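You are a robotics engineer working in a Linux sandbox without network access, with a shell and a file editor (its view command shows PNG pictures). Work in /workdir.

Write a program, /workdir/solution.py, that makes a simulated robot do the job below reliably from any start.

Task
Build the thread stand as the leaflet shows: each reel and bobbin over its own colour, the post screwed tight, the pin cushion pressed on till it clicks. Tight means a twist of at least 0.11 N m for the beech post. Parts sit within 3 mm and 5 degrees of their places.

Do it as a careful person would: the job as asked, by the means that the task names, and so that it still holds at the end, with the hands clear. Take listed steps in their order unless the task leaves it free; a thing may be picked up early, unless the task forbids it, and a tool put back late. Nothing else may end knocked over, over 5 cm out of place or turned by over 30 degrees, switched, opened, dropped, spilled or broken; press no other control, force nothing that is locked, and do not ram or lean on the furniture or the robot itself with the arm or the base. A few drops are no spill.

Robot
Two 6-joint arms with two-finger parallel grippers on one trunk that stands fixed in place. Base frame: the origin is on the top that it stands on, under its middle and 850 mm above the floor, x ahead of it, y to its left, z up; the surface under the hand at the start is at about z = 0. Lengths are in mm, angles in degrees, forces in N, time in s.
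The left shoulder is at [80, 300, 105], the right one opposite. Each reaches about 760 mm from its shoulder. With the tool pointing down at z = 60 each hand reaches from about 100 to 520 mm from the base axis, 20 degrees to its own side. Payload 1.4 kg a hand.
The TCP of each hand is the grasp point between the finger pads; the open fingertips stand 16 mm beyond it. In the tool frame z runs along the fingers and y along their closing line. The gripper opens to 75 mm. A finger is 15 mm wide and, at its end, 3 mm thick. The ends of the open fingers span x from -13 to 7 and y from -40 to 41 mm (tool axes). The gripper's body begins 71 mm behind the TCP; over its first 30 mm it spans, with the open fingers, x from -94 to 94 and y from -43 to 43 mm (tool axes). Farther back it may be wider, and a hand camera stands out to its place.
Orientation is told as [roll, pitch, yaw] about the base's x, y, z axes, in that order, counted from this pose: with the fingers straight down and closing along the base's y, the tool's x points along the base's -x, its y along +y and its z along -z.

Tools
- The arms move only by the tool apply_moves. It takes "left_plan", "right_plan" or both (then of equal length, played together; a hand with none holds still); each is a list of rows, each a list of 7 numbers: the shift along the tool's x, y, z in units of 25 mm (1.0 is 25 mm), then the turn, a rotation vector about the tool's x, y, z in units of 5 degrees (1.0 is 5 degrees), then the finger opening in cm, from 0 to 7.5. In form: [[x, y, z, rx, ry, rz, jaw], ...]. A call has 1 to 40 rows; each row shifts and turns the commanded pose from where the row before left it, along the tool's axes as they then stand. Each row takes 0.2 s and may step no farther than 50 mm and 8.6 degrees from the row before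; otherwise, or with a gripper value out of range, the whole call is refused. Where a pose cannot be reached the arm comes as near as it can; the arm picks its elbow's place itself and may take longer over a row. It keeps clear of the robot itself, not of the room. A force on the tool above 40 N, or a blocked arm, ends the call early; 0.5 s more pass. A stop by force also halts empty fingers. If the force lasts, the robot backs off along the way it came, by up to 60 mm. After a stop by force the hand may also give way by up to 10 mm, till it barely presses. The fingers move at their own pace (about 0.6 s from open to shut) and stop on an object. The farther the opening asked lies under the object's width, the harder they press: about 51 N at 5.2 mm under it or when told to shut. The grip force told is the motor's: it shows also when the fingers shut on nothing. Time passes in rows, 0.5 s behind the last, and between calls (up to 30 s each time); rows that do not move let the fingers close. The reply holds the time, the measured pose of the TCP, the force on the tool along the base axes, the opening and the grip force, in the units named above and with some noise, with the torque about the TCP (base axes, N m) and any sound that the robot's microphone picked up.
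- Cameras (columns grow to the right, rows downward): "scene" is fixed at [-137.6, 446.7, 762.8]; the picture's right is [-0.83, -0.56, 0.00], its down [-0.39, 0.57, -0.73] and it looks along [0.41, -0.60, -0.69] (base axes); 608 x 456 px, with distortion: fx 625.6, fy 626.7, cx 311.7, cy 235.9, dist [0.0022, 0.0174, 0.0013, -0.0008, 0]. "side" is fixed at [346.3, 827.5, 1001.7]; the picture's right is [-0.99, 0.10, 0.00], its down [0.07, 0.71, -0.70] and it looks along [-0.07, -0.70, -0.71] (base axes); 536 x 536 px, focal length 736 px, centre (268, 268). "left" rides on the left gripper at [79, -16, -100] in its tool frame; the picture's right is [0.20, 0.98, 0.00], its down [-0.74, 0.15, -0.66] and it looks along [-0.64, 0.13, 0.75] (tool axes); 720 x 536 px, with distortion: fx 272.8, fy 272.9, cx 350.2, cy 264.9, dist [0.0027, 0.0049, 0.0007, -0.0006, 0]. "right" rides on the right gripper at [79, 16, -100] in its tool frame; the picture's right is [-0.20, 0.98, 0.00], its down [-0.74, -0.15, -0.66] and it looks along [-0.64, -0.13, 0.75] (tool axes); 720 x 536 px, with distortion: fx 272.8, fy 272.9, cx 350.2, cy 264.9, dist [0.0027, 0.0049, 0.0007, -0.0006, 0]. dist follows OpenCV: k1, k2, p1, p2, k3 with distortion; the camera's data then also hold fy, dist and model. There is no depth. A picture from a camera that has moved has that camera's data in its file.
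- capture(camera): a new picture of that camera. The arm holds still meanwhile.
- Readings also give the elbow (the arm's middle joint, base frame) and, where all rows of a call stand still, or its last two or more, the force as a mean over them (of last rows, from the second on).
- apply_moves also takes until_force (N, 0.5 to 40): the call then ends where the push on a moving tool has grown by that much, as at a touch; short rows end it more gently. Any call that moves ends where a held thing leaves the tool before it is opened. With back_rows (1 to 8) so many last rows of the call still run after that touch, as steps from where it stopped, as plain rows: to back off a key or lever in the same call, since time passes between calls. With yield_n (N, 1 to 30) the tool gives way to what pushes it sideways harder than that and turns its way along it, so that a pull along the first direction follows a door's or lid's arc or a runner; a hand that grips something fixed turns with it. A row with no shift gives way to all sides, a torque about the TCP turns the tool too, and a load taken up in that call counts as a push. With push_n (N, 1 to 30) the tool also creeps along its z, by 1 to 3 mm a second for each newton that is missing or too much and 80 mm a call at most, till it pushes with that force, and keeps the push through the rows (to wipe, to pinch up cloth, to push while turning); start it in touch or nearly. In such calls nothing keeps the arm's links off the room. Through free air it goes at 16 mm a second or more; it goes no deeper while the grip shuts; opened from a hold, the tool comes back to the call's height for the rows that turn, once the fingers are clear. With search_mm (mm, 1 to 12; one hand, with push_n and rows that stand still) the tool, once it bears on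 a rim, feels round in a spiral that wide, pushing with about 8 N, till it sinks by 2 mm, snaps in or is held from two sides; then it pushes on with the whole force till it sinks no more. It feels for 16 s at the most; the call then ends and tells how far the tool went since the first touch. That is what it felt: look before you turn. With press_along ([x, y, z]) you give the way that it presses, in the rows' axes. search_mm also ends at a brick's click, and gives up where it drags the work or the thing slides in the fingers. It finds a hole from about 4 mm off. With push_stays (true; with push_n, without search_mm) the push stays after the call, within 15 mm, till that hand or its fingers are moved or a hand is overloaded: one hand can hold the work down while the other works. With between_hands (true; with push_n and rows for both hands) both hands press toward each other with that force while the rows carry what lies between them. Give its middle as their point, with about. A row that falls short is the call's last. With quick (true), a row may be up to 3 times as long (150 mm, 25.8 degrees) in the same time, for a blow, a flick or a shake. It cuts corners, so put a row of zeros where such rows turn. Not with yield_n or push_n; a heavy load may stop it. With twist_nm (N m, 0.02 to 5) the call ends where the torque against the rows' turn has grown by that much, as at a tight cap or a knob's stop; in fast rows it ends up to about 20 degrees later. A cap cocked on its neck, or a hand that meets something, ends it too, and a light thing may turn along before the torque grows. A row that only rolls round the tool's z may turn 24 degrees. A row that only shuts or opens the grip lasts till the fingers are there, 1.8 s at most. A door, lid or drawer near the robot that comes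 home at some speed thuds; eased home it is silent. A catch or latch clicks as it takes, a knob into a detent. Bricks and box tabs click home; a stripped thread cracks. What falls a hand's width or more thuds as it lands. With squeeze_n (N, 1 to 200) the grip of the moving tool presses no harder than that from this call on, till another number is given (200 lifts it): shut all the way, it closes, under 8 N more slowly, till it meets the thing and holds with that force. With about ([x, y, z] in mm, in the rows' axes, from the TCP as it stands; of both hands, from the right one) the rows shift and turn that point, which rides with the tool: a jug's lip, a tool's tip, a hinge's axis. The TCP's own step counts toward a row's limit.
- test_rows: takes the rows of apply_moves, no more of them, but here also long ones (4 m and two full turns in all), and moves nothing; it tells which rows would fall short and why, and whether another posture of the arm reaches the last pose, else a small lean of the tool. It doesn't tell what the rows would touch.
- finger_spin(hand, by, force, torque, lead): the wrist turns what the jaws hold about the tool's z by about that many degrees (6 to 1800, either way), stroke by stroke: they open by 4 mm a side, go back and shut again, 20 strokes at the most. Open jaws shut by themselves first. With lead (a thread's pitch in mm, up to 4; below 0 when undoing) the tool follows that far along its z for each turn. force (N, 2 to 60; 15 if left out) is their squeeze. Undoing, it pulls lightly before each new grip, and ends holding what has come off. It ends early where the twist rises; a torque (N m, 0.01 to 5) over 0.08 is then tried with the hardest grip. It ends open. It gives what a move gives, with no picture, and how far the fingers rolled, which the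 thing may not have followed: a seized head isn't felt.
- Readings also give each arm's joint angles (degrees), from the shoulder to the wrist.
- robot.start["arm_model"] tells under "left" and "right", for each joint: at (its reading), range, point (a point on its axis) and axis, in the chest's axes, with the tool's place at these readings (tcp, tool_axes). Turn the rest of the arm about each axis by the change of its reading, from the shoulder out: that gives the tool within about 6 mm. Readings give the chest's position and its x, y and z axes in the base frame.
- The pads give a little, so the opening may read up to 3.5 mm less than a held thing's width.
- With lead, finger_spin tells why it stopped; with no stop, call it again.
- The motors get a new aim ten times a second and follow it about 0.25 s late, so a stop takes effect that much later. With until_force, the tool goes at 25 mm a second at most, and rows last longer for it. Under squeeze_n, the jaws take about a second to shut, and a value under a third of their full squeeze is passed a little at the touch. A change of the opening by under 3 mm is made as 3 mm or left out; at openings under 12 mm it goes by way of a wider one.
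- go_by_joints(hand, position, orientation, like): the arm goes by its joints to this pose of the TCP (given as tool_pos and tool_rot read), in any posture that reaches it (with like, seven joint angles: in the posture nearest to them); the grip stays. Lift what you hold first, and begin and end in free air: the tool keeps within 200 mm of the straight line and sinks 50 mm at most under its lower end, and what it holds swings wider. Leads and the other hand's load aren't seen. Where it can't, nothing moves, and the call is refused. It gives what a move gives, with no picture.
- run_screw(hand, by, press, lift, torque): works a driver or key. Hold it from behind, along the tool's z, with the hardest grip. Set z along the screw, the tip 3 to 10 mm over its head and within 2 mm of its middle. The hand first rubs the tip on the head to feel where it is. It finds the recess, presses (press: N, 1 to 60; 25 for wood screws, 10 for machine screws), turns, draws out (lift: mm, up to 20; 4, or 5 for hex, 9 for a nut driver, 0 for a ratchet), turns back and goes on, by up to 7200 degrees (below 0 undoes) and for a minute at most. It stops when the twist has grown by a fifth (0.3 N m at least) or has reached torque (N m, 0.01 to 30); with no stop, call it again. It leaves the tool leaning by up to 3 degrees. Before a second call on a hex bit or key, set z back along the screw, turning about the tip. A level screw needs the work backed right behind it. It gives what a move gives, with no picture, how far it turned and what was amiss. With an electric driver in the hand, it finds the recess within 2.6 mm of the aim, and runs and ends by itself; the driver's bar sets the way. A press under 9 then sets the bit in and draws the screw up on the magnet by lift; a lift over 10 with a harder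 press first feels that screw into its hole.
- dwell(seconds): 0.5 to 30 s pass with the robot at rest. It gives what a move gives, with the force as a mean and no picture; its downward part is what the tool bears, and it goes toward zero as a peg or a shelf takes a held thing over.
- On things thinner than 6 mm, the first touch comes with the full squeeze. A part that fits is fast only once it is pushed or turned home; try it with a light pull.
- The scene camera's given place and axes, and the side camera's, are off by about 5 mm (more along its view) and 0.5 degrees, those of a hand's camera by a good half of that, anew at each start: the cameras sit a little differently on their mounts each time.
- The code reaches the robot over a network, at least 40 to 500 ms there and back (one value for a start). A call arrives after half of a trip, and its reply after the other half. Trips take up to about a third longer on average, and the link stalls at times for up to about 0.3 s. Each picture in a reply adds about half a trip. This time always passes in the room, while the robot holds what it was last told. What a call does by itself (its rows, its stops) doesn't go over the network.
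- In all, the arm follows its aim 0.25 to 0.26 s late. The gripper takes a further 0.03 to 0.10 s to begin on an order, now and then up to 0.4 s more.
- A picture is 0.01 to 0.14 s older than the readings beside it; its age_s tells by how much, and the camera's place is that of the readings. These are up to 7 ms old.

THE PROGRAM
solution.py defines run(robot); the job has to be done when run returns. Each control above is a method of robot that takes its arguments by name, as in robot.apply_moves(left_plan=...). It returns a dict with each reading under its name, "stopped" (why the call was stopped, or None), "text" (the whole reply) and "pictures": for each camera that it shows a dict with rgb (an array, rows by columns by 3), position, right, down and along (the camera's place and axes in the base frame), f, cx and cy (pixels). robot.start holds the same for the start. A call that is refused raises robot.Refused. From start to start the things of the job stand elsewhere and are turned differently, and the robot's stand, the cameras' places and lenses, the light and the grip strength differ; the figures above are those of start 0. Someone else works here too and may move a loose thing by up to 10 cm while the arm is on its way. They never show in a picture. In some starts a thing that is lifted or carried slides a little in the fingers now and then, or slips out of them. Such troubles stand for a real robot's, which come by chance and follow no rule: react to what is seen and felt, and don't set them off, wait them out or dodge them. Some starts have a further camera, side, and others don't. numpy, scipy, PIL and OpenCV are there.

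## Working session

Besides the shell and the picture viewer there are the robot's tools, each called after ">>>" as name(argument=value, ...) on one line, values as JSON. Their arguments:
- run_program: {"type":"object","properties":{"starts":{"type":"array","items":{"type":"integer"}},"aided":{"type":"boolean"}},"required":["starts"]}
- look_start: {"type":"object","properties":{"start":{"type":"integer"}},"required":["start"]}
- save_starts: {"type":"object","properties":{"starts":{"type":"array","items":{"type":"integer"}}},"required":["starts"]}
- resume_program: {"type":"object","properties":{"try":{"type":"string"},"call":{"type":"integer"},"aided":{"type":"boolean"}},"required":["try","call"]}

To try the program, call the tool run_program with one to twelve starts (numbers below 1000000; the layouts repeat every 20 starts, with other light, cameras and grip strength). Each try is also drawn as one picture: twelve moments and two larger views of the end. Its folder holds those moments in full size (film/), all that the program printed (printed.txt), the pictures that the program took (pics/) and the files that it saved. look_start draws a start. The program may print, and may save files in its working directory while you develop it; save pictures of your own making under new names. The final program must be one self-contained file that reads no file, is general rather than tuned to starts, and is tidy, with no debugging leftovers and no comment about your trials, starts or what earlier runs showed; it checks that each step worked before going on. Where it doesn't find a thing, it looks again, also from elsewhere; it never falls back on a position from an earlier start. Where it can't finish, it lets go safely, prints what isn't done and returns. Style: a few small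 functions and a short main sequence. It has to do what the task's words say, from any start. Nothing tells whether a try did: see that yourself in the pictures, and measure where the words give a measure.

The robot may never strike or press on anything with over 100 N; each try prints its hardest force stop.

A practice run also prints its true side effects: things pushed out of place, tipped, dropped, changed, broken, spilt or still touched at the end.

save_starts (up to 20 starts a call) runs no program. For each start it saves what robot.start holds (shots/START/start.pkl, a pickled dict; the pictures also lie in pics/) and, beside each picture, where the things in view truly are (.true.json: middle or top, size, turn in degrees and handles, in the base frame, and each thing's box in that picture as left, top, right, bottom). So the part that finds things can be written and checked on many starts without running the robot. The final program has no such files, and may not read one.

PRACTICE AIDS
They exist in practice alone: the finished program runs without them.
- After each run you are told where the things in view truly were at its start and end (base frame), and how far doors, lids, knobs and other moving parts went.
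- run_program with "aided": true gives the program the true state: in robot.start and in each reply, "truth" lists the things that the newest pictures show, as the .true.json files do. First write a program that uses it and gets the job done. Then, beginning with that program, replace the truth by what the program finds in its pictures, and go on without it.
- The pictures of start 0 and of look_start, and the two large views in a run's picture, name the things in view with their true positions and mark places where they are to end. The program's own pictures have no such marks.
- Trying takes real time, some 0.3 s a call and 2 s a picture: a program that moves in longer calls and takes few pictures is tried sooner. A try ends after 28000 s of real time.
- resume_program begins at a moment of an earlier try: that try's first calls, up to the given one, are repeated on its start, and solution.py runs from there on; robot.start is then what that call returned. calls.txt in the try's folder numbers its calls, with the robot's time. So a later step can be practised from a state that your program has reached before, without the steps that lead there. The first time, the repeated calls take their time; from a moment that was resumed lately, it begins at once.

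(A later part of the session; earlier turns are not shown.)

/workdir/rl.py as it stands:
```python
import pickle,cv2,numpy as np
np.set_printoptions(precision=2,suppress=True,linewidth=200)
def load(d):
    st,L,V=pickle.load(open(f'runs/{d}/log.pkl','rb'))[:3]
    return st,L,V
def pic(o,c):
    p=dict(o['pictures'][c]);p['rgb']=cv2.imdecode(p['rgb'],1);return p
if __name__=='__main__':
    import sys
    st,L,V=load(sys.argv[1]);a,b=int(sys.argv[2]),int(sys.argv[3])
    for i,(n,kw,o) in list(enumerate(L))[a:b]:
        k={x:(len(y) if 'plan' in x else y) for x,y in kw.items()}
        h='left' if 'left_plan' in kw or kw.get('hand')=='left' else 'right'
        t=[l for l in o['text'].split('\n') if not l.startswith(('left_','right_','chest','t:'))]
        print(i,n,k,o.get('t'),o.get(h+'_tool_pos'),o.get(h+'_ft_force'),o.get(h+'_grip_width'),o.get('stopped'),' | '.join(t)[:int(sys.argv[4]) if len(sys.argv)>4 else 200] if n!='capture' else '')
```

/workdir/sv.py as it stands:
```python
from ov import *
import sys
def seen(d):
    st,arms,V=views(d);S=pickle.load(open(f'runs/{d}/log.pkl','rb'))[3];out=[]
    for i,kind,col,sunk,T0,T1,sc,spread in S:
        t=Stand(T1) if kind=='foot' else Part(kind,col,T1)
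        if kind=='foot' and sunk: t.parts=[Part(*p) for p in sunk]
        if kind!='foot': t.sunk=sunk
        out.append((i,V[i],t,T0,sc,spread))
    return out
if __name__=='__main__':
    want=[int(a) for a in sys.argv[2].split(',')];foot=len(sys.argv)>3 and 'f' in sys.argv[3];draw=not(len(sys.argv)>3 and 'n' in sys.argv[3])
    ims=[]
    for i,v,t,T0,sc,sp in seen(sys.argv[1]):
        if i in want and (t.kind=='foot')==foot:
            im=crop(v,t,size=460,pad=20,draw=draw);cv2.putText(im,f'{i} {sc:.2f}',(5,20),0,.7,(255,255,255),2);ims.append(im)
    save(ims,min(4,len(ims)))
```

```bash
cd /workdir && cat > tl.py <<'E'
from rl import *
import sys
st,L,V=load(sys.argv[1]);a,b=int(sys.argv[2]),int(sys.argv[3]);words=sys.argv[4].split(',')
for i,(n,kw,o) in list(enumerate(L))[a:b]:
    h='left' if 'left_plan' in kw or kw.get('hand')=='left' or kw.get('camera')=='left' else 'right'
    T=[(t['centre'],t['tilt']) for t in o.get('truth') or [] if any(w in t['name'] for w in words) and 'tray' not in t['name']]
    print(i,n[:5],len(kw.get(h+'_plan',[])),o.get(h+'_tool_pos'),o.get(h+'_tool_rot'),o.get(h+'_ft_force'),o.get(h+'_grip_width'),*[str([int(x) for x in c])+str(t) for c,t in T],o.get('heard',''),(o.get('stopped') or '')[:30])
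E
python3 tl.py 029_start6 451 468 "green machine,green cotton"; python3 tl.py 029_start6 598 635 "red machine,red cotton"; python3 sv.py 029_start6 445,452,595,599,613,617
```

```text
451 go_by 0 [347.8, -114.5, 126.8] [0.9, -14.9, 29.1] [0.3, 1.0, 0.2] 19.6 [355, -113, 57]0 [353, -115, 114]2  
452 captu 0 None None None None [355, -113, 57]0 [353, -115, 114]2  
453 apply 6 [348.6, -113.3, 116.3] [0.8, -13.1, 29.2] [-2.3, -1.8, 4.4] 19.6 [355, -112, 57]1 [353, -114, 104]0  
454 apply 2 [347.1, -111.9, 116.8] [1.0, -14.1, 28.9] [0.7, 0.8, 7.7] 19.6 [355, -112, 57]1 [353, -114, 104]1  
455 apply 2 [346.3, -112.1, 115.6] [1.0, -13.8, 29.2] [-0.1, -0.9, 11.0] 19.6 [355, -112, 57]1 [353, -114, 104]1  
456 apply 2 [346.6, -111.8, 115.4] [1.0, -13.9, 29.3] [-0.8, -0.9, 12.0] 19.6 [355, -112, 57]1 [353, -114, 104]1  
457 apply 2 [347.6, -111.2, 114.9] [1.1, -14.1, 29.2] [0.5, -0.3, 18.7] 19.6 [355, -112, 57]2 [354, -113, 104]2  
458 apply 2 [346.9, -112.0, 114.1] [1.1, -13.9, 29.2] [-0.2, 0.4, 21.4] 19.6 [355, -112, 57]1 [353, -113, 104]2  
459 apply 2 [346.6, -113.0, 111.8] [1.1, -13.6, 29.1] [-0.8, 0.5, 23.2] 19.6 [355, -112, 57]1 [353, -113, 104]2  
460 apply 2 [351.3, -110.0, 110.8] [1.2, -14.9, 29.0] [0.0, -0.9, 23.9] 19.6 [358, -110, 57]6 [358, -109, 104]3  
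461 apply 2 [350.5, -108.8, 110.0] [1.4, -14.8, 29.2] [-0.6, 0.5, 23.8] 19.6 [358, -109, 57]7 [359, -108, 104]4  
462 apply 2 [350.5, -109.7, 108.0] [1.4, -14.4, 29.0] [-1.5, 0.9, 26.0] 19.6 [358, -109, 57]7 [358, -108, 104]4  
463 apply 2 [350.8, -109.2, 107.9] [1.4, -14.5, 29.1] [0.3, -0.3, 27.2] 19.6 [358, -109, 57]7 [358, -108, 104]4  
464 apply 2 [350.6, -109.3, 107.3] [1.5, -14.5, 29.1] [0.4, 0.1, 32.7] 19.6 [358, -109, 57]7 [359, -107, 104]4  
465 apply 2 [342.3, -116.7, 95.1] [0.7, -11.3, 29.2] [-0.5, 0.3, 6.7] 19.2 [350, -116, 58]9 [347, -118, 85]9  stopped in row 2 (right hand):
466 go_by 0 [342.5, -116.2, 95.7] [0.8, -11.5, 29.2] [0.3, 0.4, 3.2] 19.2 [350, -116, 58]8 [347, -117, 85]9  
467 go_by 0 [273.9, 404.8, 196.7] [-0.6, -14.3, 28.1] [-1.3, -0.2, -1.1] 21.5 [351, -116, 58]8 [347, -117, 85]9  
598 go_by 0 [241.2, -26.0, 128.0] [0.4, -18.5, 52.7] [1.2, 1.0, 0.6] 18.9 [249, -26, 57]0 [248, -28, 113]4  
599 captu 0 None None None None [249, -26, 57]0 [248, -28, 113]4  
600 apply 6 [242.5, -24.7, 117.7] [0.3, -16.8, 52.6] [-1.3, -1.8, 4.4] 18.9 [249, -26, 57]1 [248, -27, 104]3  
601 apply 2 [243.5, -24.2, 118.1] [1.1, -17.7, 52.1] [0.9, 1.6, 6.1] 18.9 [250, -25, 57]2 [249, -25, 104]4  
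602 apply 2 [242.8, -22.5, 117.3] [1.0, -18.0, 52.4] [0.7, 0.4, 11.9] 18.9 [250, -25, 57]3 [250, -24, 104]4  
603 apply 2 [242.8, -22.4, 117.2] [0.8, -18.0, 52.5] [0.7, 0.5, 14.2] 18.9 [250, -25, 57]3 [250, -24, 104]5  
604 apply 2 [243.3, -23.3, 116.3] [0.8, -17.9, 52.5] [0.2, -0.5, 14.8] 18.9 [250, -24, 57]3 [250, -24, 104]5  
605 apply 2 [244.8, -21.6, 116.7] [0.9, -18.4, 52.3] [0.7, 0.7, 16.5] 18.9 [251, -24, 57]5 [251, -23, 104]5  
606 apply 2 [244.4, -22.3, 115.1] [0.7, -18.1, 52.4] [-0.5, -0.5, 18.0] 18.5 [251, -23, 57]5 [252, -22, 103]11  
607 apply 2 [239.0, -31.3, 96.8] [0.3, -13.9, 52.4] [0.9, 2.8, 11.8] 18.5 [247, -30, 57]6 [245, -32, 84]6  
608 apply 2 [238.2, -31.5, 96.6] [0.6, -16.0, 52.3] [0.3, 0.5, 16.9] 18.5 [246, -31, 57]8 [244, -33, 84]8  
609 apply 2 [238.4, -31.0, 96.0] [0.6, -15.6, 52.4] [-2.3, -0.7, 20.8] 18.5 [246, -30, 57]8 [245, -33, 84]8  
610 apply 2 [237.3, -33.0, 90.4] [0.5, -14.6, 52.5] [0.1, 0.2, 24.8] 18.5 [246, -30, 57]8 [245, -33, 84]8  
611 apply 2 [238.8, -31.3, 95.9] [0.6, -15.7, 52.3] [-1.3, -1.3, 19.4] 18.5 [247, -30, 57]8 [245, -33, 84]8  
612 go_by 0 [239.3, -30.9, 98.1] [0.6, -16.0, 52.4] [0.1, 0.0, 4.5] 18.5 [247, -30, 57]8 [245, -33, 84]8  
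613 captu 0 None None None None [247, -30, 57]8 [245, -33, 84]8  
614 apply 8 [237.8, -32.7, 124.5] [0.9, -20.8, 52.3] [1.7, 1.7, 0.8] 18.5 [247, -30, 83]11 [244, -34, 110]12  
615 apply 2 [244.6, -23.5, 126.3] [1.1, -23.4, 52.1] [0.9, 1.1, 0.2] 18.5 [254, -19, 85]13 [251, -24, 112]15  
616 go_by 0 [244.5, -23.4, 126.2] [1.1, -23.5, 52.2] [-0.6, 0.7, -0.5] 18.5 [254, -19, 85]13 [251, -24, 111]15  
617 captu 0 None None None None [254, -19, 85]13 [251, -24, 111]15  
618 apply 7 [244.0, -22.1, 114.6] [0.9, -21.4, 52.4] [-1.7, -2.9, 5.7] 18.5 [254, -20, 74]11 [251, -24, 101]13  
619 apply 3 [248.3, -18.7, 114.8] [0.8, -15.0, 52.5] [-1.0, -1.9, 3.4] 18.5 [256, -17, 75]8 [254, -20, 102]7  
620 apply 2 [248.0, -18.7, 114.0] [0.6, -14.9, 52.2] [-0.4, 1.0, 10.9] 18.5 [256, -17, 75]8 [254, -20, 101]7  
621 apply 2 [247.7, -18.9, 113.4] [0.8, -14.8, 52.3] [-0.1, 0.2, 16.1] 18.5 [256, -17, 74]8 [254, -20, 101]7  
622 apply 2 [247.7, -19.2, 112.9] [0.7, -14.7, 52.3] [-0.1, 0.7, 19.6] 18.5 [256, -17, 74]8 [254, -20, 101]7  
623 apply 2 [246.3, -20.9, 110.7] [0.6, -14.1, 52.4] [-1.0, -1.0, 22.2] 18.5 [255, -18, 74]8 [253, -21, 101]7  
624 apply 2 [246.5, -20.4, 110.3] [0.6, -14.3, 52.4] [-0.7, -0.5, 23.5] 18.5 [255, -18, 74]8 [253, -21, 101]8  
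625 apply 2 [246.4, -20.8, 106.7] [0.6, -13.9, 52.4] [-0.8, -1.8, 26.1] 18.5 [255, -18, 74]8 [253, -21, 101]8  
626 apply 2 [246.4, -20.8, 106.4] [0.6, -13.9, 52.4] [-2.0, -0.2, 28.7] 18.5 [255, -18, 74]9 [253, -21, 101]9  
627 apply 2 [245.7, -21.8, 105.7] [0.6, -13.7, 52.4] [-1.3, -1.6, 33.0] 18.5 [255, -18, 74]10 [252, -22, 100]10  
628 apply 2 [220.8, -60.7, 68.0] [-0.6, -0.3, 52.5] [-2.2, -3.8, 14.5] 19.2 [242, -40, 47]72 [226, -64, 57]64  
629 apply 5 [238.8, -34.3, 55.3] [0.0, -7.1, 52.3] [-2.4, -3.3, 10.0] 18.1 [264, -8, 42]92 [246, -35, 39]91  
630 apply 4 [256.5, -4.0, 54.2] [1.1, -15.0, 52.4] [2.4, 3.2, 5.6] 18.1 [285, 25, 44]100 [267, -1, 38]100  
631 apply 3 [252.4, -11.8, 53.4] [0.7, -13.0, 52.4] [3.6, 5.4, 9.3] 18.1 [281, 19, 46]105 [263, -8, 37]98  
632 go_by 0 [253.8, -9.5, 54.6] [0.9, -13.7, 52.3] [-0.5, 0.3, 1.7] 18.1 [281, 19, 46]105 [262, -8, 37]98  
633 captu 0 None None None None [281, 19, 46]104 [263, -8, 37]98  
634 apply 19 [255.7, -7.3, 124.8] [1.7, -25.6, 51.9] [1.6, 2.6, 2.2] 18.1 [283, 21, 121]116 [266, -3, 108]110  
```

View /workdir/v/m1.png

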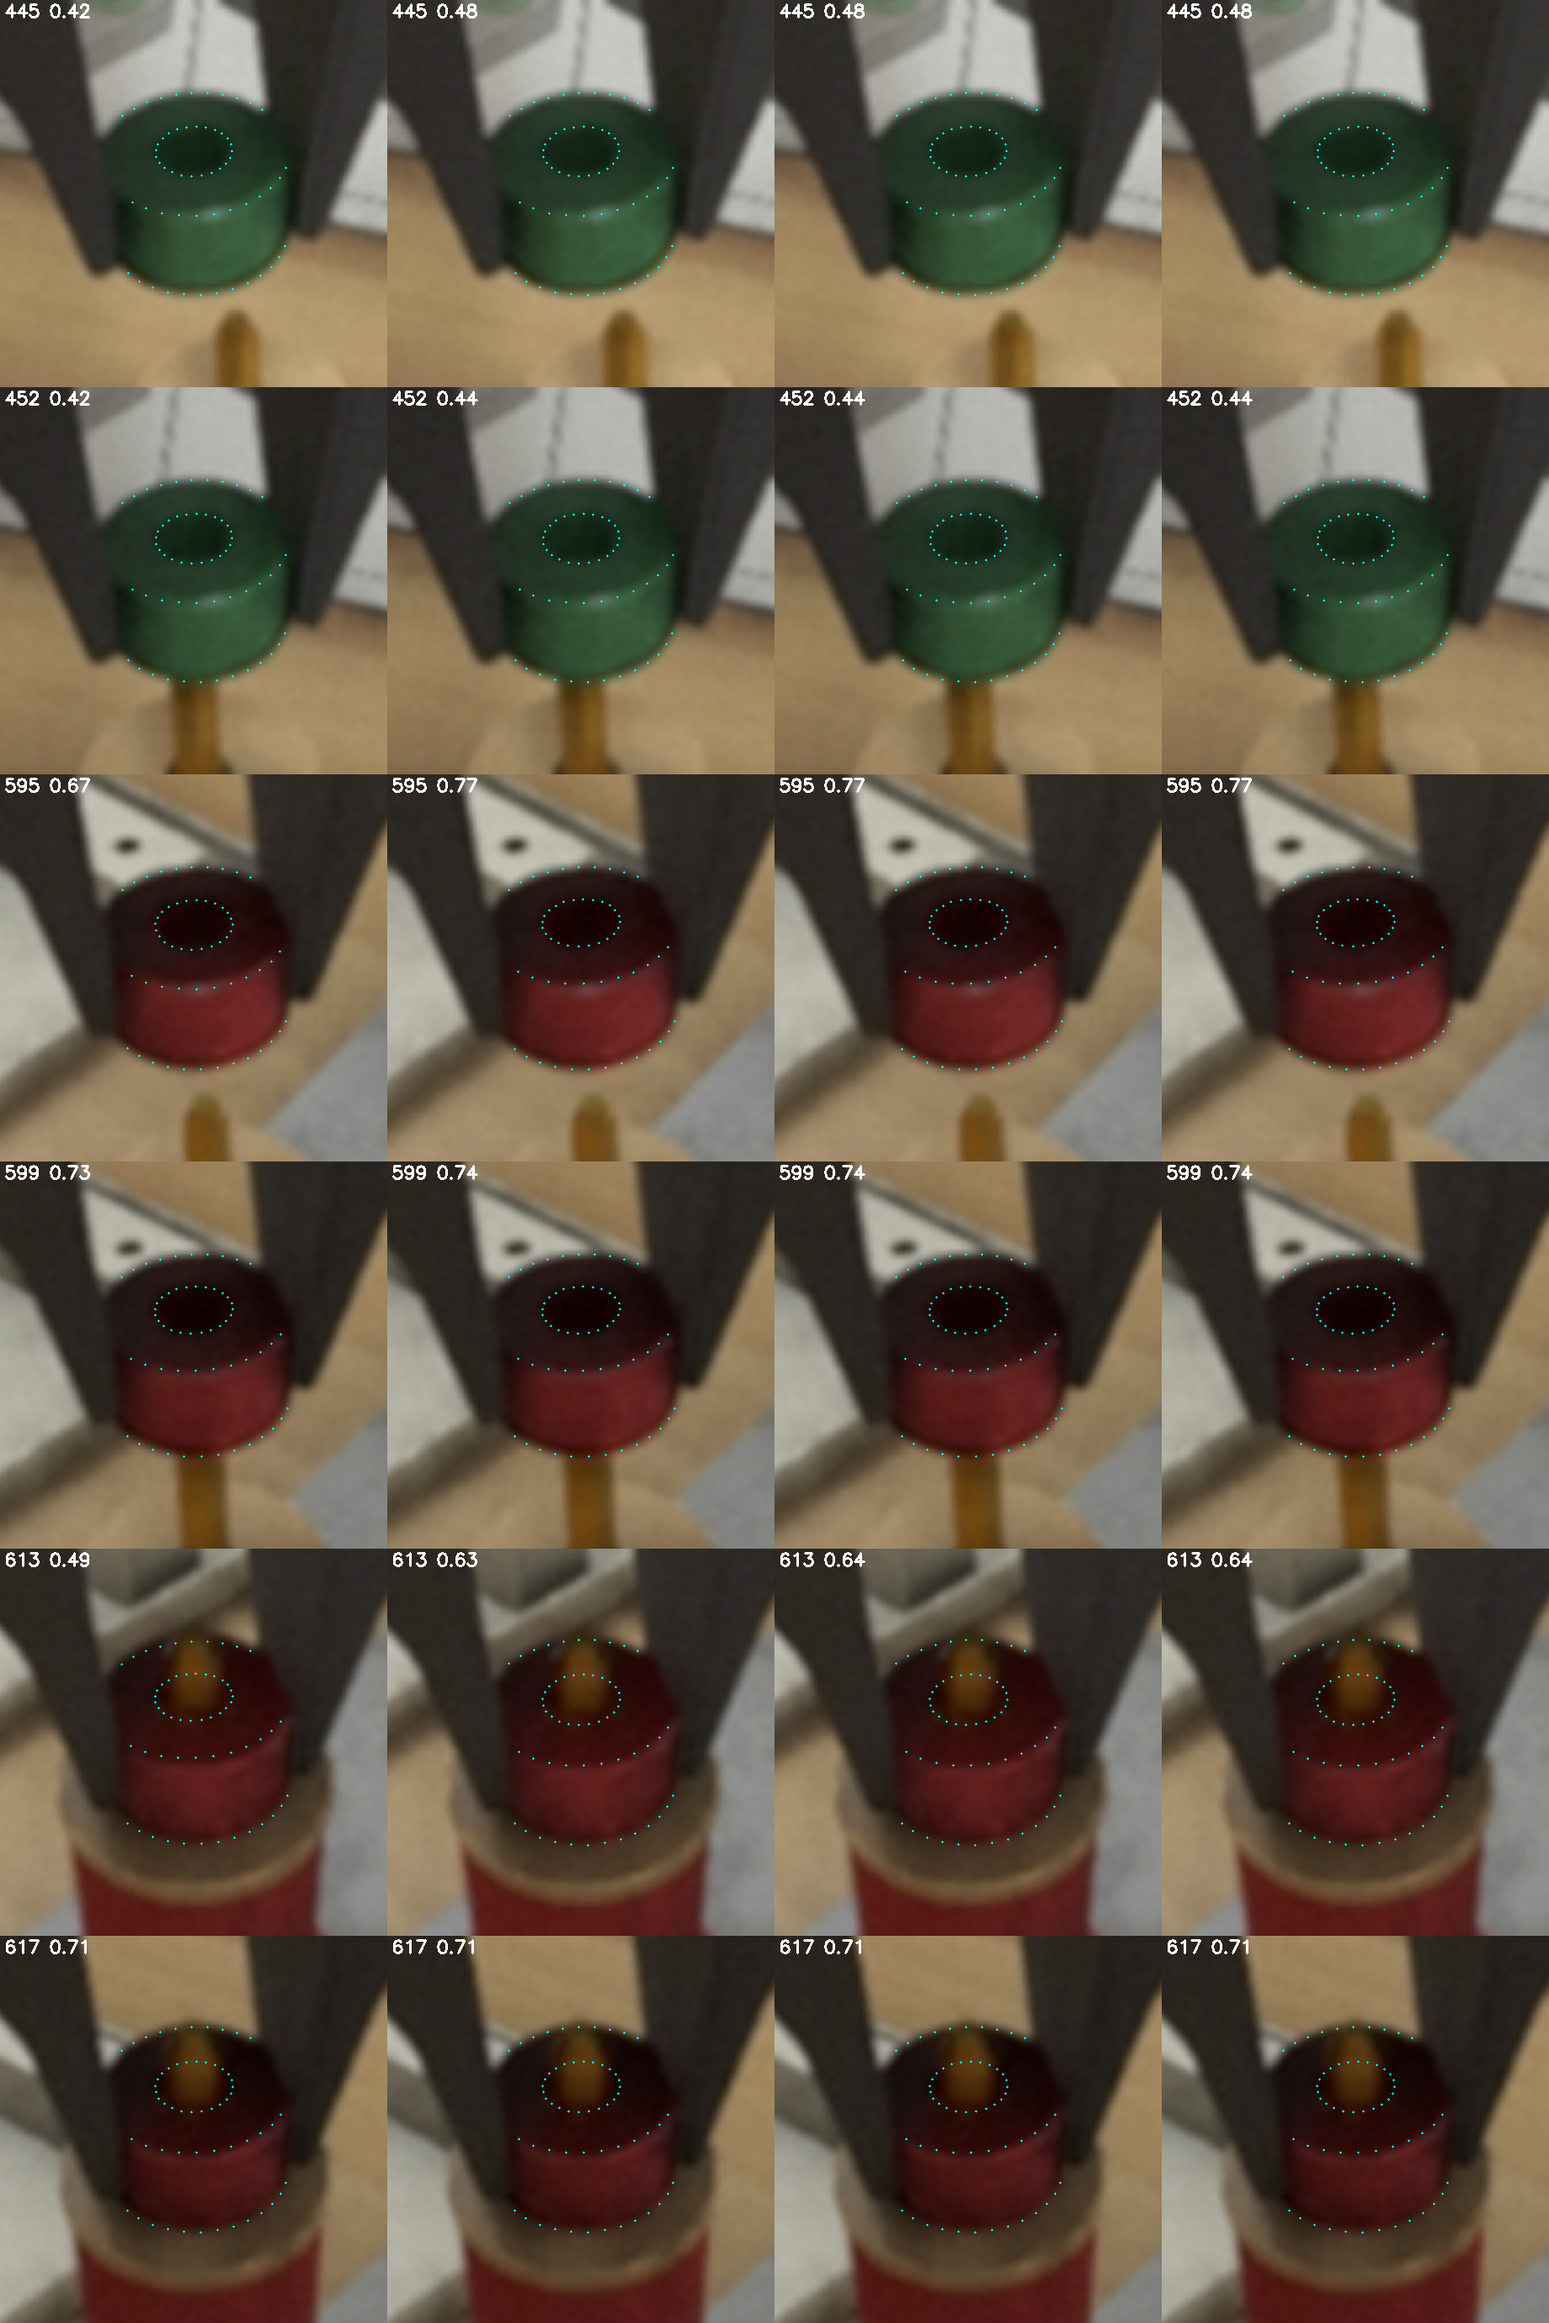

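```bash
cd /workdir; ls; wc -l src/*.py; cat mk.sh; cat src/g_steps.py
```

```text
__pycache__
arm0.py
cache
cs.py
cu.py
dbg.py
drift.py
drift2.py
e1.py
fing.pkl
fing.py
kin.py
kk.py
lagdata.py
lib.py
mk.sh
mont.py
offplan.py
ov.py
pf.py
pf2.py
pf3.py
pf4.py
pf5.py
pics
pnp.pkl
pnp.py
rl.py
runs
sends.py
shots
solution.py
src
src_old1
src_old2
src_old3
src_old4
st.py
start0
sv.py
t.py
t1.py
t10.py
t11.py
t12.py
t13.py
t14.py
t2.py
t3.py
t4.py
t5.py
t6.py
t7.py
t8.py
t9.py
tl.py
v
vis0.py
x0.py
x1.py
x10.py
x11.py
x12.py
x13.py
x2.py
x3.py
x4.py
x5.py
x6.py
x7.py
x8.py
x9.py
xc.py
   89 src/a_geo.py
  157 src/b_shapes.py
  258 src/c_vision.py
  324 src/d_arm.py
  142 src/e_bench.py
  220 src/f_job.py
  166 src/g_steps.py
   13 src/h_main.py
  147 src/z_dev.py
 1516 total
#!/bin/bash
# mk.sh main.py [run dir with survey.pkl | run:checkpoint ...] -> dev solution.py ; lib.py for offline use
cd /workdir; cat src/[a-y]_*.py > lib.py; m=$1; shift
python3 - "$@" > /tmp/cal.txt <<'P'
import sys,pickle
C={};S=None
for d in sys.argv[1:]:
    if ':' in d:
        d,n=d.split(':');S=pickle.load(open(f'runs/{d}/states.pkl','rb'))[n];print('resume after',S[0],'calls',file=sys.stderr)
    else:
        k,c=pickle.load(open(f'runs/{d}/survey.pkl','rb'));C[k]=c
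print('CACHE = '+repr(C));print('STATE = '+repr(S))
P
cat lib.py $m /tmp/cal.txt src/z_dev.py > solution.py; python3 -m py_compile solution.py


# ---------------------------------------------------------------- the steps

TWIST = 0.18        # N m, with a margin over the 0.11 that count as tight
PITCH = 1.0
FEELING = np.vstack([np.zeros((3, 3)), circle(6)[[0, 3, 1, 4, 2, 5]]])     # where a part is tried, one place after the other
LEEWAY = {"post": 0.55, "spindle": 0.55, "reel": 1.2, "bobbin": 1.2, "cushion": 0.55}     # how well each kind is aimed
ATTEMPTS = 5


def is_started(bench, arm, step, depth):
    """Whether the held part is on its seat by at least that depth."""
    off = held_off(bench, arm, step.entry)
    return norm(off[:2]) < 7 and off[2] < -depth


def take(bench, step):
    """Grips the nearest part that suits the step, and lifts it unless it is on its seat already."""
    parts = [part for part in bench.parts if (part.kind, part.colour) == (step.kind, step.colour)]
    if not parts:
        raise Failed("it is not to be seen")
    part = min(parts, key=lambda p: norm(p.pose[:3, 3] - carry(bench.stand.pose, step.seat)))
    plan = plan_for(bench, part, step)
    grip(bench, part, plan)
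    if is_started(bench, plan.arm, step, -3):
        see_stand(bench, look_at_held(bench, plan.arm, GRIPPED))
    else:
        part.sunk = 0.0
        plan.arm.line(raised(plan.arm.tool, 25))
        look_at_held(bench, plan.arm, GRIPPED)
    return plan.arm


def start_on(bench, arm, step):
    """Lowers the held part until it goes on its seat; after each miss it lifts and aims anew."""
    travel(bench, arm, carrying_pose(bench, arm, step.entry + UP * APPROACH))
    if not see_stand(bench, look_at_held(bench, arm, GRIPPED)):
        raise Failed("the foot is not where it was")
    arm.poise(carrying_pose(bench, arm, step.entry))
    snug = step.kind == "bobbin"
    for offset in 1.7 * LEEWAY[step.kind] * FEELING:
        line_up(bench, arm, step.entry + offset, LEEWAY[step.kind])
        lower_to(bench, arm, step.entry - UP * 11)
        if snug:
            arm.press(carrying_pose(bench, arm, step.seat), 2 * FORCE_STEP)
        see_stand(bench, look_at_held(bench, arm))
        if is_started(bench, arm, step, 6 if snug else 3.5):
            return
        learn_from_touch(bench, arm, step.entry)
        lower_to(bench, arm, step.entry + UP * POISE)
    raise Failed("it does not go on")


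def slide_home(bench, arm, step):
    """Takes a part that is started on its seat all the way down."""
    if step.kind != "bobbin" and held_off(bench, arm, step.seat)[2] > 4:
        arm.poise(carrying_pose(bench, arm, step.seat))
        lower_to(bench, arm, step.seat - UP * 4)
    if step.kind == "cushion" and not any(a.clicked for a in bench.arms):
        arm.press(carrying_pose(bench, arm, step.seat), MOST_FORCE)
        if not arm.clicked:
            raise Failed("it does not click")
    elif held_off(bench, arm, step.seat)[2] > 2:
        arm.press(carrying_pose(bench, arm, step.seat), 2 * FORCE_STEP)


def screw_tight(bench, post, step):
    """Turns the post, which stands on its stud, until the twist has twice risen to what is asked."""
    def place(arm):
        return raised(grip_pose(arm, post, bench.stand.pose @ pose(step.seat), 0, 0), 5)
    arms = [arm for arm in bench.arms if arm.joints_for(place(arm), 2) is not None]
    if not arms:
        raise Failed("no hand reaches straight over it")
    arm = min(arms, key=lambda a: norm(a.base - post.pose[:2, 3]))
    travel(bench, arm, lifted(arm, place(arm), HOVER), HOLDS["post"][1] + 2 * ROOM)
    rises = 0
    for _ in range(12):
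        post.pose = bench.stand.pose @ pose(step.seat + UP * 2)
        view = arm.look()
        if not (see_stand(bench, view) and see(bench, view, post, [2, 2, 3, 1, 1, 0.01])):
            raise Failed("it is not on its stud")
        arm.line(lifted(arm, place(arm), 14))
        arm.line(place(arm))
        rolled, tight = arm.spin(360, TWIST, PITCH)
        arm.line(lifted(arm, place(arm), 14))
        rises = rises + 1 if tight else 0
        if rises >= 2 and rolled < 20:
            return arm
    raise Failed("it does not get tight")


def confirm(bench, arm, part, step):
    """Checks by eye that the part sits on its seat; from then on it counts as mounted."""
    view = arm.look()
    see_stand(bench, view)
    part.pose, part.sunk = bench.stand.pose @ pose(step.seat), max(-step.seat[2], 0)
    seen = see(bench, view, part, [2, 2, 3, 2, 2, 0.01], 8)
    off = step_to(bench.stand.pose @ pose(step.seat), part.pose)
    if not seen or norm(off[:3]) > 2.7 or norm(off[3:5]) > 4.5:
        raise Failed("it does not sit on its seat")
    part.pose = pose(step.seat)
    bench.parts.remove(part)
    bench.stand.parts.append(part)


def mount(bench, step):
    """Takes one part to its seat, from wherever it is."""
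    arm = bench.holder or take(bench, step)
    part = arm.held
    if not is_started(bench, arm, step, -3):
        start_on(bench, arm, step)
    if step.kind != "post":
        slide_home(bench, arm, step)
    let_go(arm)
    if step.kind == "post":
        arm = screw_tight(bench, part, step)
    confirm(bench, arm, part, step)


def free_hand(bench):
    """Opens a hand that has lost its part, or whose part is safe on its seat."""
    for arm in bench.arms:
        arm.relax()
    arm = bench.holder
    if arm and (not holds_on(arm) or is_started(bench, arm, bench.steps_left[0], 2)):
        let_go(arm)


def look_round(bench, attempt):
    """Finds the foot anew, and the loose parts too if no hand holds one."""
    views = []
    for arm in bench.arms:
        for T in [] if arm.held else overview_poses(arm, attempt):
            travel(bench, arm, T, 75.0)
            views.append(arm.look())
    bench.find_stand(views)
    if not bench.holder:
        bench.find_loose_parts(views)


def clear_hands(bench):
    """Sets down what a hand still holds, and takes both hands aside."""
    free_hand(bench)
    if bench.holder:
        put_back(bench, bench.holder)
    for arm in bench.arms:
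        travel(bench, arm, overview_pose(arm, *PARKED))


def persist(name, work):
    """Calls work(attempt) until it succeeds, a few times at the most; tells whether it did."""
    for attempt in range(ATTEMPTS):
        try:
            work(attempt)
            return True
        except Failed as why:
            print(f"{name}: {why}")
    return False


def do_step(bench, step, attempt):
    if attempt:
        free_hand(bench)
        look_round(bench, attempt - 1)
    mount(bench, step)
```

```bash
cd /workdir; cat src/d_arm.py
```

```text
# ---------------------------------------------------------------- the arms

JOINTS = [0, 1, 3, 4, 5, 6]
FRICTION = np.array([0.4, 0.3, 0.8, 0.75, 0.6, 0.6])     # how far an unloaded joint trails its command
STIFFNESS = np.radians([80, 80, 80, 10, 10, 10])         # N m for a degree that a joint gives way
PLAY = np.array([0.18, 0.0, 0.0, 0.0, 0.06, 0.0])        # how far a link trails its motor
# Spread of what the readings miss: six joint offsets, sag of three joints per N m, shift of the arm's base.
ERROR_SPREAD = np.array([3.0] * 6 + [0.3] * 3 + [1.0, 1.0, 2.0])
JOINT_NOISE = 0.1
CAMERA_ROOM = 70.0     # between the hand's camera and the middle of the arm's own base
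FORCE_STEP, MOST_FORCE = 4.0, 32.0
POISE = 9.0     # the height from which the last, exact move down begins


def read_pose(reply, side):
    roll, pitch, yaw = reply[side + "_tool_rot"]
    R = turn([0, 0, yaw]) @ turn([0, pitch, 0]) @ turn([roll, 0, 0])
    return pose(reply[side + "_tool_pos"], R @ hand_axes(0, 0))


def told_angles(T):
    """A tool pose's orientation as the robot tells it."""
    R = T[:3, :3] @ hand_axes(0, 0).T
    return np.degrees([np.arctan2(R[2, 1], R[2, 2]), -np.arcsin(R[2, 0]), np.arctan2(R[1, 0], R[0, 0])])


def squared(axes):
    """The rotation matrix nearest to three given axes."""
    u, _, v = np.linalg.svd(np.array(axes, float).T)
    return u @ v


class Chain:
    """An arm's kinematics."""

    def __init__(self, start, side):
        model, chest = start["arm_model"][side], np.array(start["chest position"])
        self.rest, self.limits = np.array(model["at"])[JOINTS], np.array(model["range"], float)[JOINTS]
        self.points, self.axes = np.array(model["point"])[JOINTS] + chest, np.array(model["axis"])[JOINTS]
        self.axes /= norm(self.axes, axis=1, keepdims=True)
        self.tool = pose(model["tcp"] + chest, squared(model["tool_axes"]))

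    def forward(self, q):
        """The tool's pose, and the joints' points and axes."""
        T, points, axes = np.eye(4), [], []
        for point, axis, angle in zip(self.points, self.axes, q - self.rest):
            points.append(T[:3, :3] @ point + T[:3, 3])
            axes.append(T[:3, :3] @ axis)
            R = turn(axis * angle)
            T = T @ pose(point - R @ point, R)
        return T @ self.tool, np.array(points), np.array(axes)

    def slopes(self, q):
        """The tool's pose, and its step for a degree of each joint."""
        T, points, axes = self.forward(q)
        return T, np.hstack([np.radians(np.cross(axes, T[:3, 3] - points)) @ T[:3, :3], axes @ T[:3, :3]]).T

    def guess(self, T):
        """Rough joint angles for a tool pose."""
        heading = bearing(T[:2, 3] - self.points[0, :2])
        swing = (bearing(T[:2, 1]) - 90 - heading + 180) % 360 - 180
        return np.array([heading * self.axes[0, 2], 20, 85, 65, 90, swing * self.axes[5, 2]])

    def inverse(self, goal, q):
        """Joint angles near q that reach the goal, or None."""
        for _ in range(25):
            T, slopes = self.slopes(q)
            miss = step_to(T, goal)
            if np.abs(miss).max() < 2e-3:
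                return q
            change = np.linalg.solve(slopes.T @ slopes + 1e-3 * np.eye(6), slopes.T @ miss)
            q = q + change * min(1, 25 / np.abs(change).max())
        return None

    def loads(self, q):
        """Torque of the arm's weight about its three pitch joints."""
        T, points, axes = self.forward(q)
        masses = np.array([1.5, 1.0, 0.4, 0.9])[:, None] * 9.81e-3
        middles = np.array([points[1:3].mean(0), points[2:4].mean(0), points[4], carry(T, [0, 0, -110])])
        return np.array([np.cross(UP, (masses * (middles - points[j]))[j - 1:].sum(0)) @ axes[j] for j in (1, 2, 3)])


class Arm:
    """One arm. Its poses are true ones: the readings, corrected by what its camera has taught."""

    def __init__(self, robot, side):
        self.robot, self.side, self.chain = robot, side, Chain(robot.start, side)
        self.base = self.chain.points[0, :2]
        self.errors, self.links = np.zeros(len(ERROR_SPREAD)), self.chain.rest
        self.read(robot.start)
        self.jaw = min(self.opening, 75.0)
        self.held = self.grasp = self.felt = self.plan = self.taken_at = None
        self.clicked = False
        picture = robot.start["pictures"][side]
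        camera = pose(picture["position"], squared([picture[k] for k in ("right", "down", "along")]))
        self.mount = inv(read_pose(robot.start, side)) @ camera
        self.gains = white_balance(picture, self.mount)
        self.command = self.motors

    def read(self, reply):
        """Takes the joint angles from a reply; the tool's pose, told more finely, refines them."""
        self.reply, self.opening = reply, reply[self.side + "_grip_width"]
        told = np.array(reply[self.side + "_joint angles"])[JOINTS]
        T, slopes = self.chain.slopes(told)
        miss = step_to(T, read_pose(reply, self.side))
        self.motors = told + np.linalg.solve(slopes.T @ slopes + 0.5 * np.eye(6), slopes.T @ miss)
        self.links = np.clip(self.links, self.motors - PLAY, self.motors + PLAY)

    def bend(self, q, errors):
        return errors[:6] + np.r_[0, errors[6:9] * self.chain.loads(q), 0, 0]

    def tool_at(self, q, errors):
        return shifted(self.chain.forward(q + self.bend(q, errors))[0], errors[9:])

    @property
    def tool(self):
        return self.tool_at(self.links, self.errors)

    @property
    def tip(self):
        """The lower end of the held part in the tool's frame: as seen, and corrected by touch."""
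        return self.grasp[:3, 3] + self.felt

    def fits(self, q, margin=1.2):
        """Whether the joints are within their limits and the hand's camera is clear of the arm's base."""
        camera = carry(self.chain.forward(q)[0], [98, 0, -100])
        return (np.all((q > self.chain.limits[:, 0] + margin) & (q < self.chain.limits[:, 1] - margin))
                and norm(camera[:2] - self.base) > CAMERA_ROOM + 4 * margin - max(camera[2] - 170, 0))

    def joints_for(self, T, margin=1.2):
        """The joint angles, as they would be read, at which the tool truly is at T; None if out of reach."""
        q = self.chain.inverse(shifted(T, -self.errors[9:]), self.chain.guess(T))
        if q is None:
            return None
        q = q - self.bend(q - self.errors[:6], self.errors)
        return q if self.fits(q, margin) else None

    def call(self, control, **arguments):
        try:
            self.read(control(**arguments))
        except self.robot.Refused as why:
            raise Failed(f"the {self.side} arm refused: {why}") from None
        if self.held and self.held.kind == "cushion" and any(word in self.reply["text"] for word in ("snap", "click")):
            self.clicked = True

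    def send(self, commands, rest=1):
        """Plays joint commands as rows."""
        rows, T = [], self.chain.forward(self.command)[0]
        for q in commands:
            goal = self.chain.forward(q)[0]
            step = step_to(T, goal)
            for left in range(int(max(norm(step[:3]) / 45, norm(step[3:]) / 8)) + 1, 0, -1):
                step = step_to(T, goal) / left
                rows.append([*(step[:3] / 25).tolist(), *(step[3:] / 5).tolist(), self.jaw / 10])
                T = nudged(T, step)
            self.command = q
        rows += [[0.0] * 6 + [self.jaw / 10]] * rest
        for i in range(0, len(rows), 40):
            self.call(self.robot.apply_moves, **{self.side + "_plan": rows[i:i + 40]})
            if self.reply["stopped"] or "out of reach" in self.reply["text"]:
                raise Failed(f"the {self.side} arm was stopped: {self.reply['stopped'] or 'out of reach'}")

    def relax(self):
        """Sets the command to where the arm is, so that no joint pulls."""
        q, T = self.motors, self.chain.forward(self.motors)[0]
        self.call(self.robot.go_by_joints, hand=self.side, position=T[:3, 3].tolist(),
                  orientation=told_angles(T).tolist(), like=np.insert(q, 2, 0).tolist())
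        self.command = q

    def go(self, stops, pace=30.0, urge=0.0, load=0.0):
        """Takes the joints through the stops; each leads by its friction and play while it moves."""
        q, lead, commands = self.links, self.command - self.links, []
        for stop in stops:
            step = step_to(self.chain.forward(q)[0], self.chain.forward(stop)[0])
            count = int(max(norm(step[:3]) / pace, norm(step[3:]) / (pace / 5))) + 1
            push = np.clip((stop - q) / 0.1, -1, 1)
            drag = FRICTION + PLAY
            drag[1] += self.chain.loads(stop)[0] * (0.065 if push[1] > 0 else 0.12)
            if urge:
                drag = np.maximum(drag, np.sign(push) * lead + urge - np.abs(stop - q))
            lead = push * drag + (1 - np.abs(push)) * np.clip(lead, -FRICTION / 2, FRICTION / 2)
            commands += [q + (stop - q) * (i + 1) / count + lead + load for i in range(count)]
            self.links, q = q, stop
        self.send(commands)

    def reach(self, T):
        q = self.joints_for(T)
        if q is None:
            raise Failed(f"the {self.side} arm does not reach {T[:3, 3].round()}")
        return q

    def move(self, *goals, pace=30.0):
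        self.go([self.reach(goal) for goal in goals], pace)

    def line(self, goal, pace=12.0):
        """Moves straight to the goal."""
        self.move(*between(self.tool, goal, pace), pace=pace + 1)

    def poise(self, goal):
        """Moves straight to just over the goal, from where the shoulder alone lowers the tool to it."""
        q = self.reach(goal)
        q[1] -= np.degrees(POISE / norm(goal[:2, 3] - self.base))
        self.relax()
        self.line(self.tool_at(q, self.errors))

    def way_to(self, point, target):
        """Turns of the base, the shoulder and the wrist that bring a point of the tool to a target."""
        T, points, axes = self.chain.forward(self.links + self.bend(self.links, self.errors))
        levers = np.radians(np.cross(axes, carry(T, point) - points)).T
        return levers, target - carry(self.tool, point)

    def off_line(self, point, target):
        """How far a point of the tool would pass by the target if the shoulder alone lowered it."""
        levers, miss = self.way_to(point, target)
        return norm(miss - levers[:, 1] * miss[2] / levers[2, 1])

    def aim(self, point, target, tolerance):
        """Sets the arm so that lowering it by its shoulder alone brings a point of the tool to the target.

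        The wrist moves in jerks of a few millimetres, so it is nudged until one of them ends near enough.
        """
        for _ in range(30):
            if self.off_line(point, target) < tolerance:
                break
            levers, miss = self.way_to(point, target)
            change = np.zeros(6)
            change[[0, 1, 3]] = np.linalg.solve(levers[:, [0, 1, 3]], miss)
            change[1] = (miss[2] + POISE) / levers[2, 1] if miss[2] > -POISE / 2 else 0
            change[np.abs(change) * norm(levers, axis=0) < 0.7 * tolerance] = 0
            self.go([self.links + change], urge=0.15)
        self.relax()

    def lower(self, point, height, pace=4.0):
        """Lowers a point of the tool by the shoulder alone, so that the other joints do not stir."""
        levers, miss = self.way_to(point, UP * height)
        self.go([self.links + np.eye(6)[1] * miss[2] / levers[2, 1]], pace, urge=0.15)

    def set_jaw(self, opening):
        self.jaw = float(opening)
        self.send([], rest=2)

    def spin(self, angle, torque, pitch):
        """Screws on what stands between the fingers; tells how far it turned and whether it got tight."""
        self.call(self.robot.finger_spin, hand=self.side, by=angle, force=20, torque=torque, lead=pitch)
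        outcome = self.reply["fingers rolled"], "torque asked for" in self.reply["text"]
        self.relax()
        return outcome

    def press(self, goal, extra):
        """Pushes the held part straight down, harder wherever it sticks, until it clicks.

        At the goal the force grows by extra at the most. Each joint is commanded past its place by as much
        as the force bends it, so that the push stays upright.
        """
        force, most = FORCE_STEP, MOST_FORCE
        while force <= most and not self.clicked:
            height = self.tool[2, 3]
            bend = np.degrees(self.way_to(self.tip, UP)[0][2]) / -1000 / STIFFNESS
            self.go([self.reach(raised(goal, max(height - goal[2, 3], 0) - 4))], load=force * bend)
            if self.tool[2, 3] < goal[2, 3] + 2:
                most = min(most, force + extra)
            if self.tool[2, 3] > height - 0.8:
                force += FORCE_STEP
        self.relax()

    def look(self):
        view = View(self.robot.capture(camera=self.side)["pictures"][self.side], self.gains)
        view.arm, view.joints, view.opening = self, self.links, self.opening
        return self.locate(view)

    def locate(self, view):
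        """Gives one of this arm's views the camera pose that the present calibration says."""
        view.gripper = Gripper(self.tool_at(view.joints, self.errors), view.opening)
        view.pose = view.gripper.pose @ self.mount
        return view

    def facing(self, place, tilt, swing=0.0):
        """A tool pose at a place, facing away from the arm's base but for swing."""
        return pose(place, hand_axes(bearing(np.asarray(place)[:2] - self.base) + swing, tilt))


class Fix:
    """A sighting of a thing at rest, kept for the calibration."""

    def __init__(self, view, thing, seen):
        self.arm, self.joints, self.thing = view.arm, view.joints, thing
        self.in_tool = inv(view.gripper.pose) @ seen.pose
        ray = np.r_[(inv(seen.pose) @ view.pose)[:3, 3], 0, 0, 0] * (0.002 if thing.kind == "foot" else 0.01)
        self.spread = inv(seen.weight + 1e-6 * np.eye(6)) + np.outer(ray, ray)

    def miss(self, errors, step=np.zeros(6)):
        return step_to(self.arm.tool_at(self.joints, errors) @ self.in_tool, nudged(self.thing.pose, step))

    def linearised(self):
        """The miss, its slopes by the arm's errors and by the thing's place, and its weight."""
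        errors = self.arm.errors
        miss = self.miss(errors)
        by_errors = np.array([self.miss(errors + 0.01 * e) - miss for e in np.eye(len(errors))]).T / 0.01
        by_place = np.array([self.miss(errors, 0.01 * e) - miss for e in np.eye(6)[[0, 1, 5]]]).T / 0.01
        return miss, by_errors, by_place, inv(self.spread + JOINT_NOISE ** 2 * by_errors[:, :6] @ by_errors[:, :6].T)


def calibrate(fixes):
    """Fits the arms' errors and the things' places to the fixes."""
    arms, things = list({fix.arm: 0 for fix in fixes}), list({fix.thing: 0 for fix in fixes})
    size, split = len(ERROR_SPREAD), len(ERROR_SPREAD) * len(arms)
    prior = np.r_[np.tile(ERROR_SPREAD, len(arms)), np.full(3 * len(things), 100.0)] ** -2.0
    for tolerance in (200, 30, 10, 5, 4, 4):
        weight = np.diag(prior)
        pull = -prior * np.r_[np.concatenate([arm.errors for arm in arms]), np.zeros(3 * len(things))]
        for fix in fixes:
            miss, by_errors, by_place, trust = fix.linearised()
            slope = np.zeros((6, len(prior)))
            a, t = size * arms.index(fix.arm), split + 3 * things.index(fix.thing)
            slope[:, a:a + size], slope[:, t:t + 3] = by_errors, by_place
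            trust = trust / (1 + miss @ trust @ miss / tolerance ** 2)
            weight += slope.T @ trust @ slope
            pull -= slope.T @ trust @ miss
        change = np.linalg.solve(weight, pull)
        for arm, step in zip(arms, change[:split].reshape(-1, size)):
            arm.errors = arm.errors + step
        for thing, (x, y, yaw) in zip(things, change[split:].reshape(-1, 3)):
            thing.pose = nudged(thing.pose, [x, y, 0, 0, 0, yaw])
```

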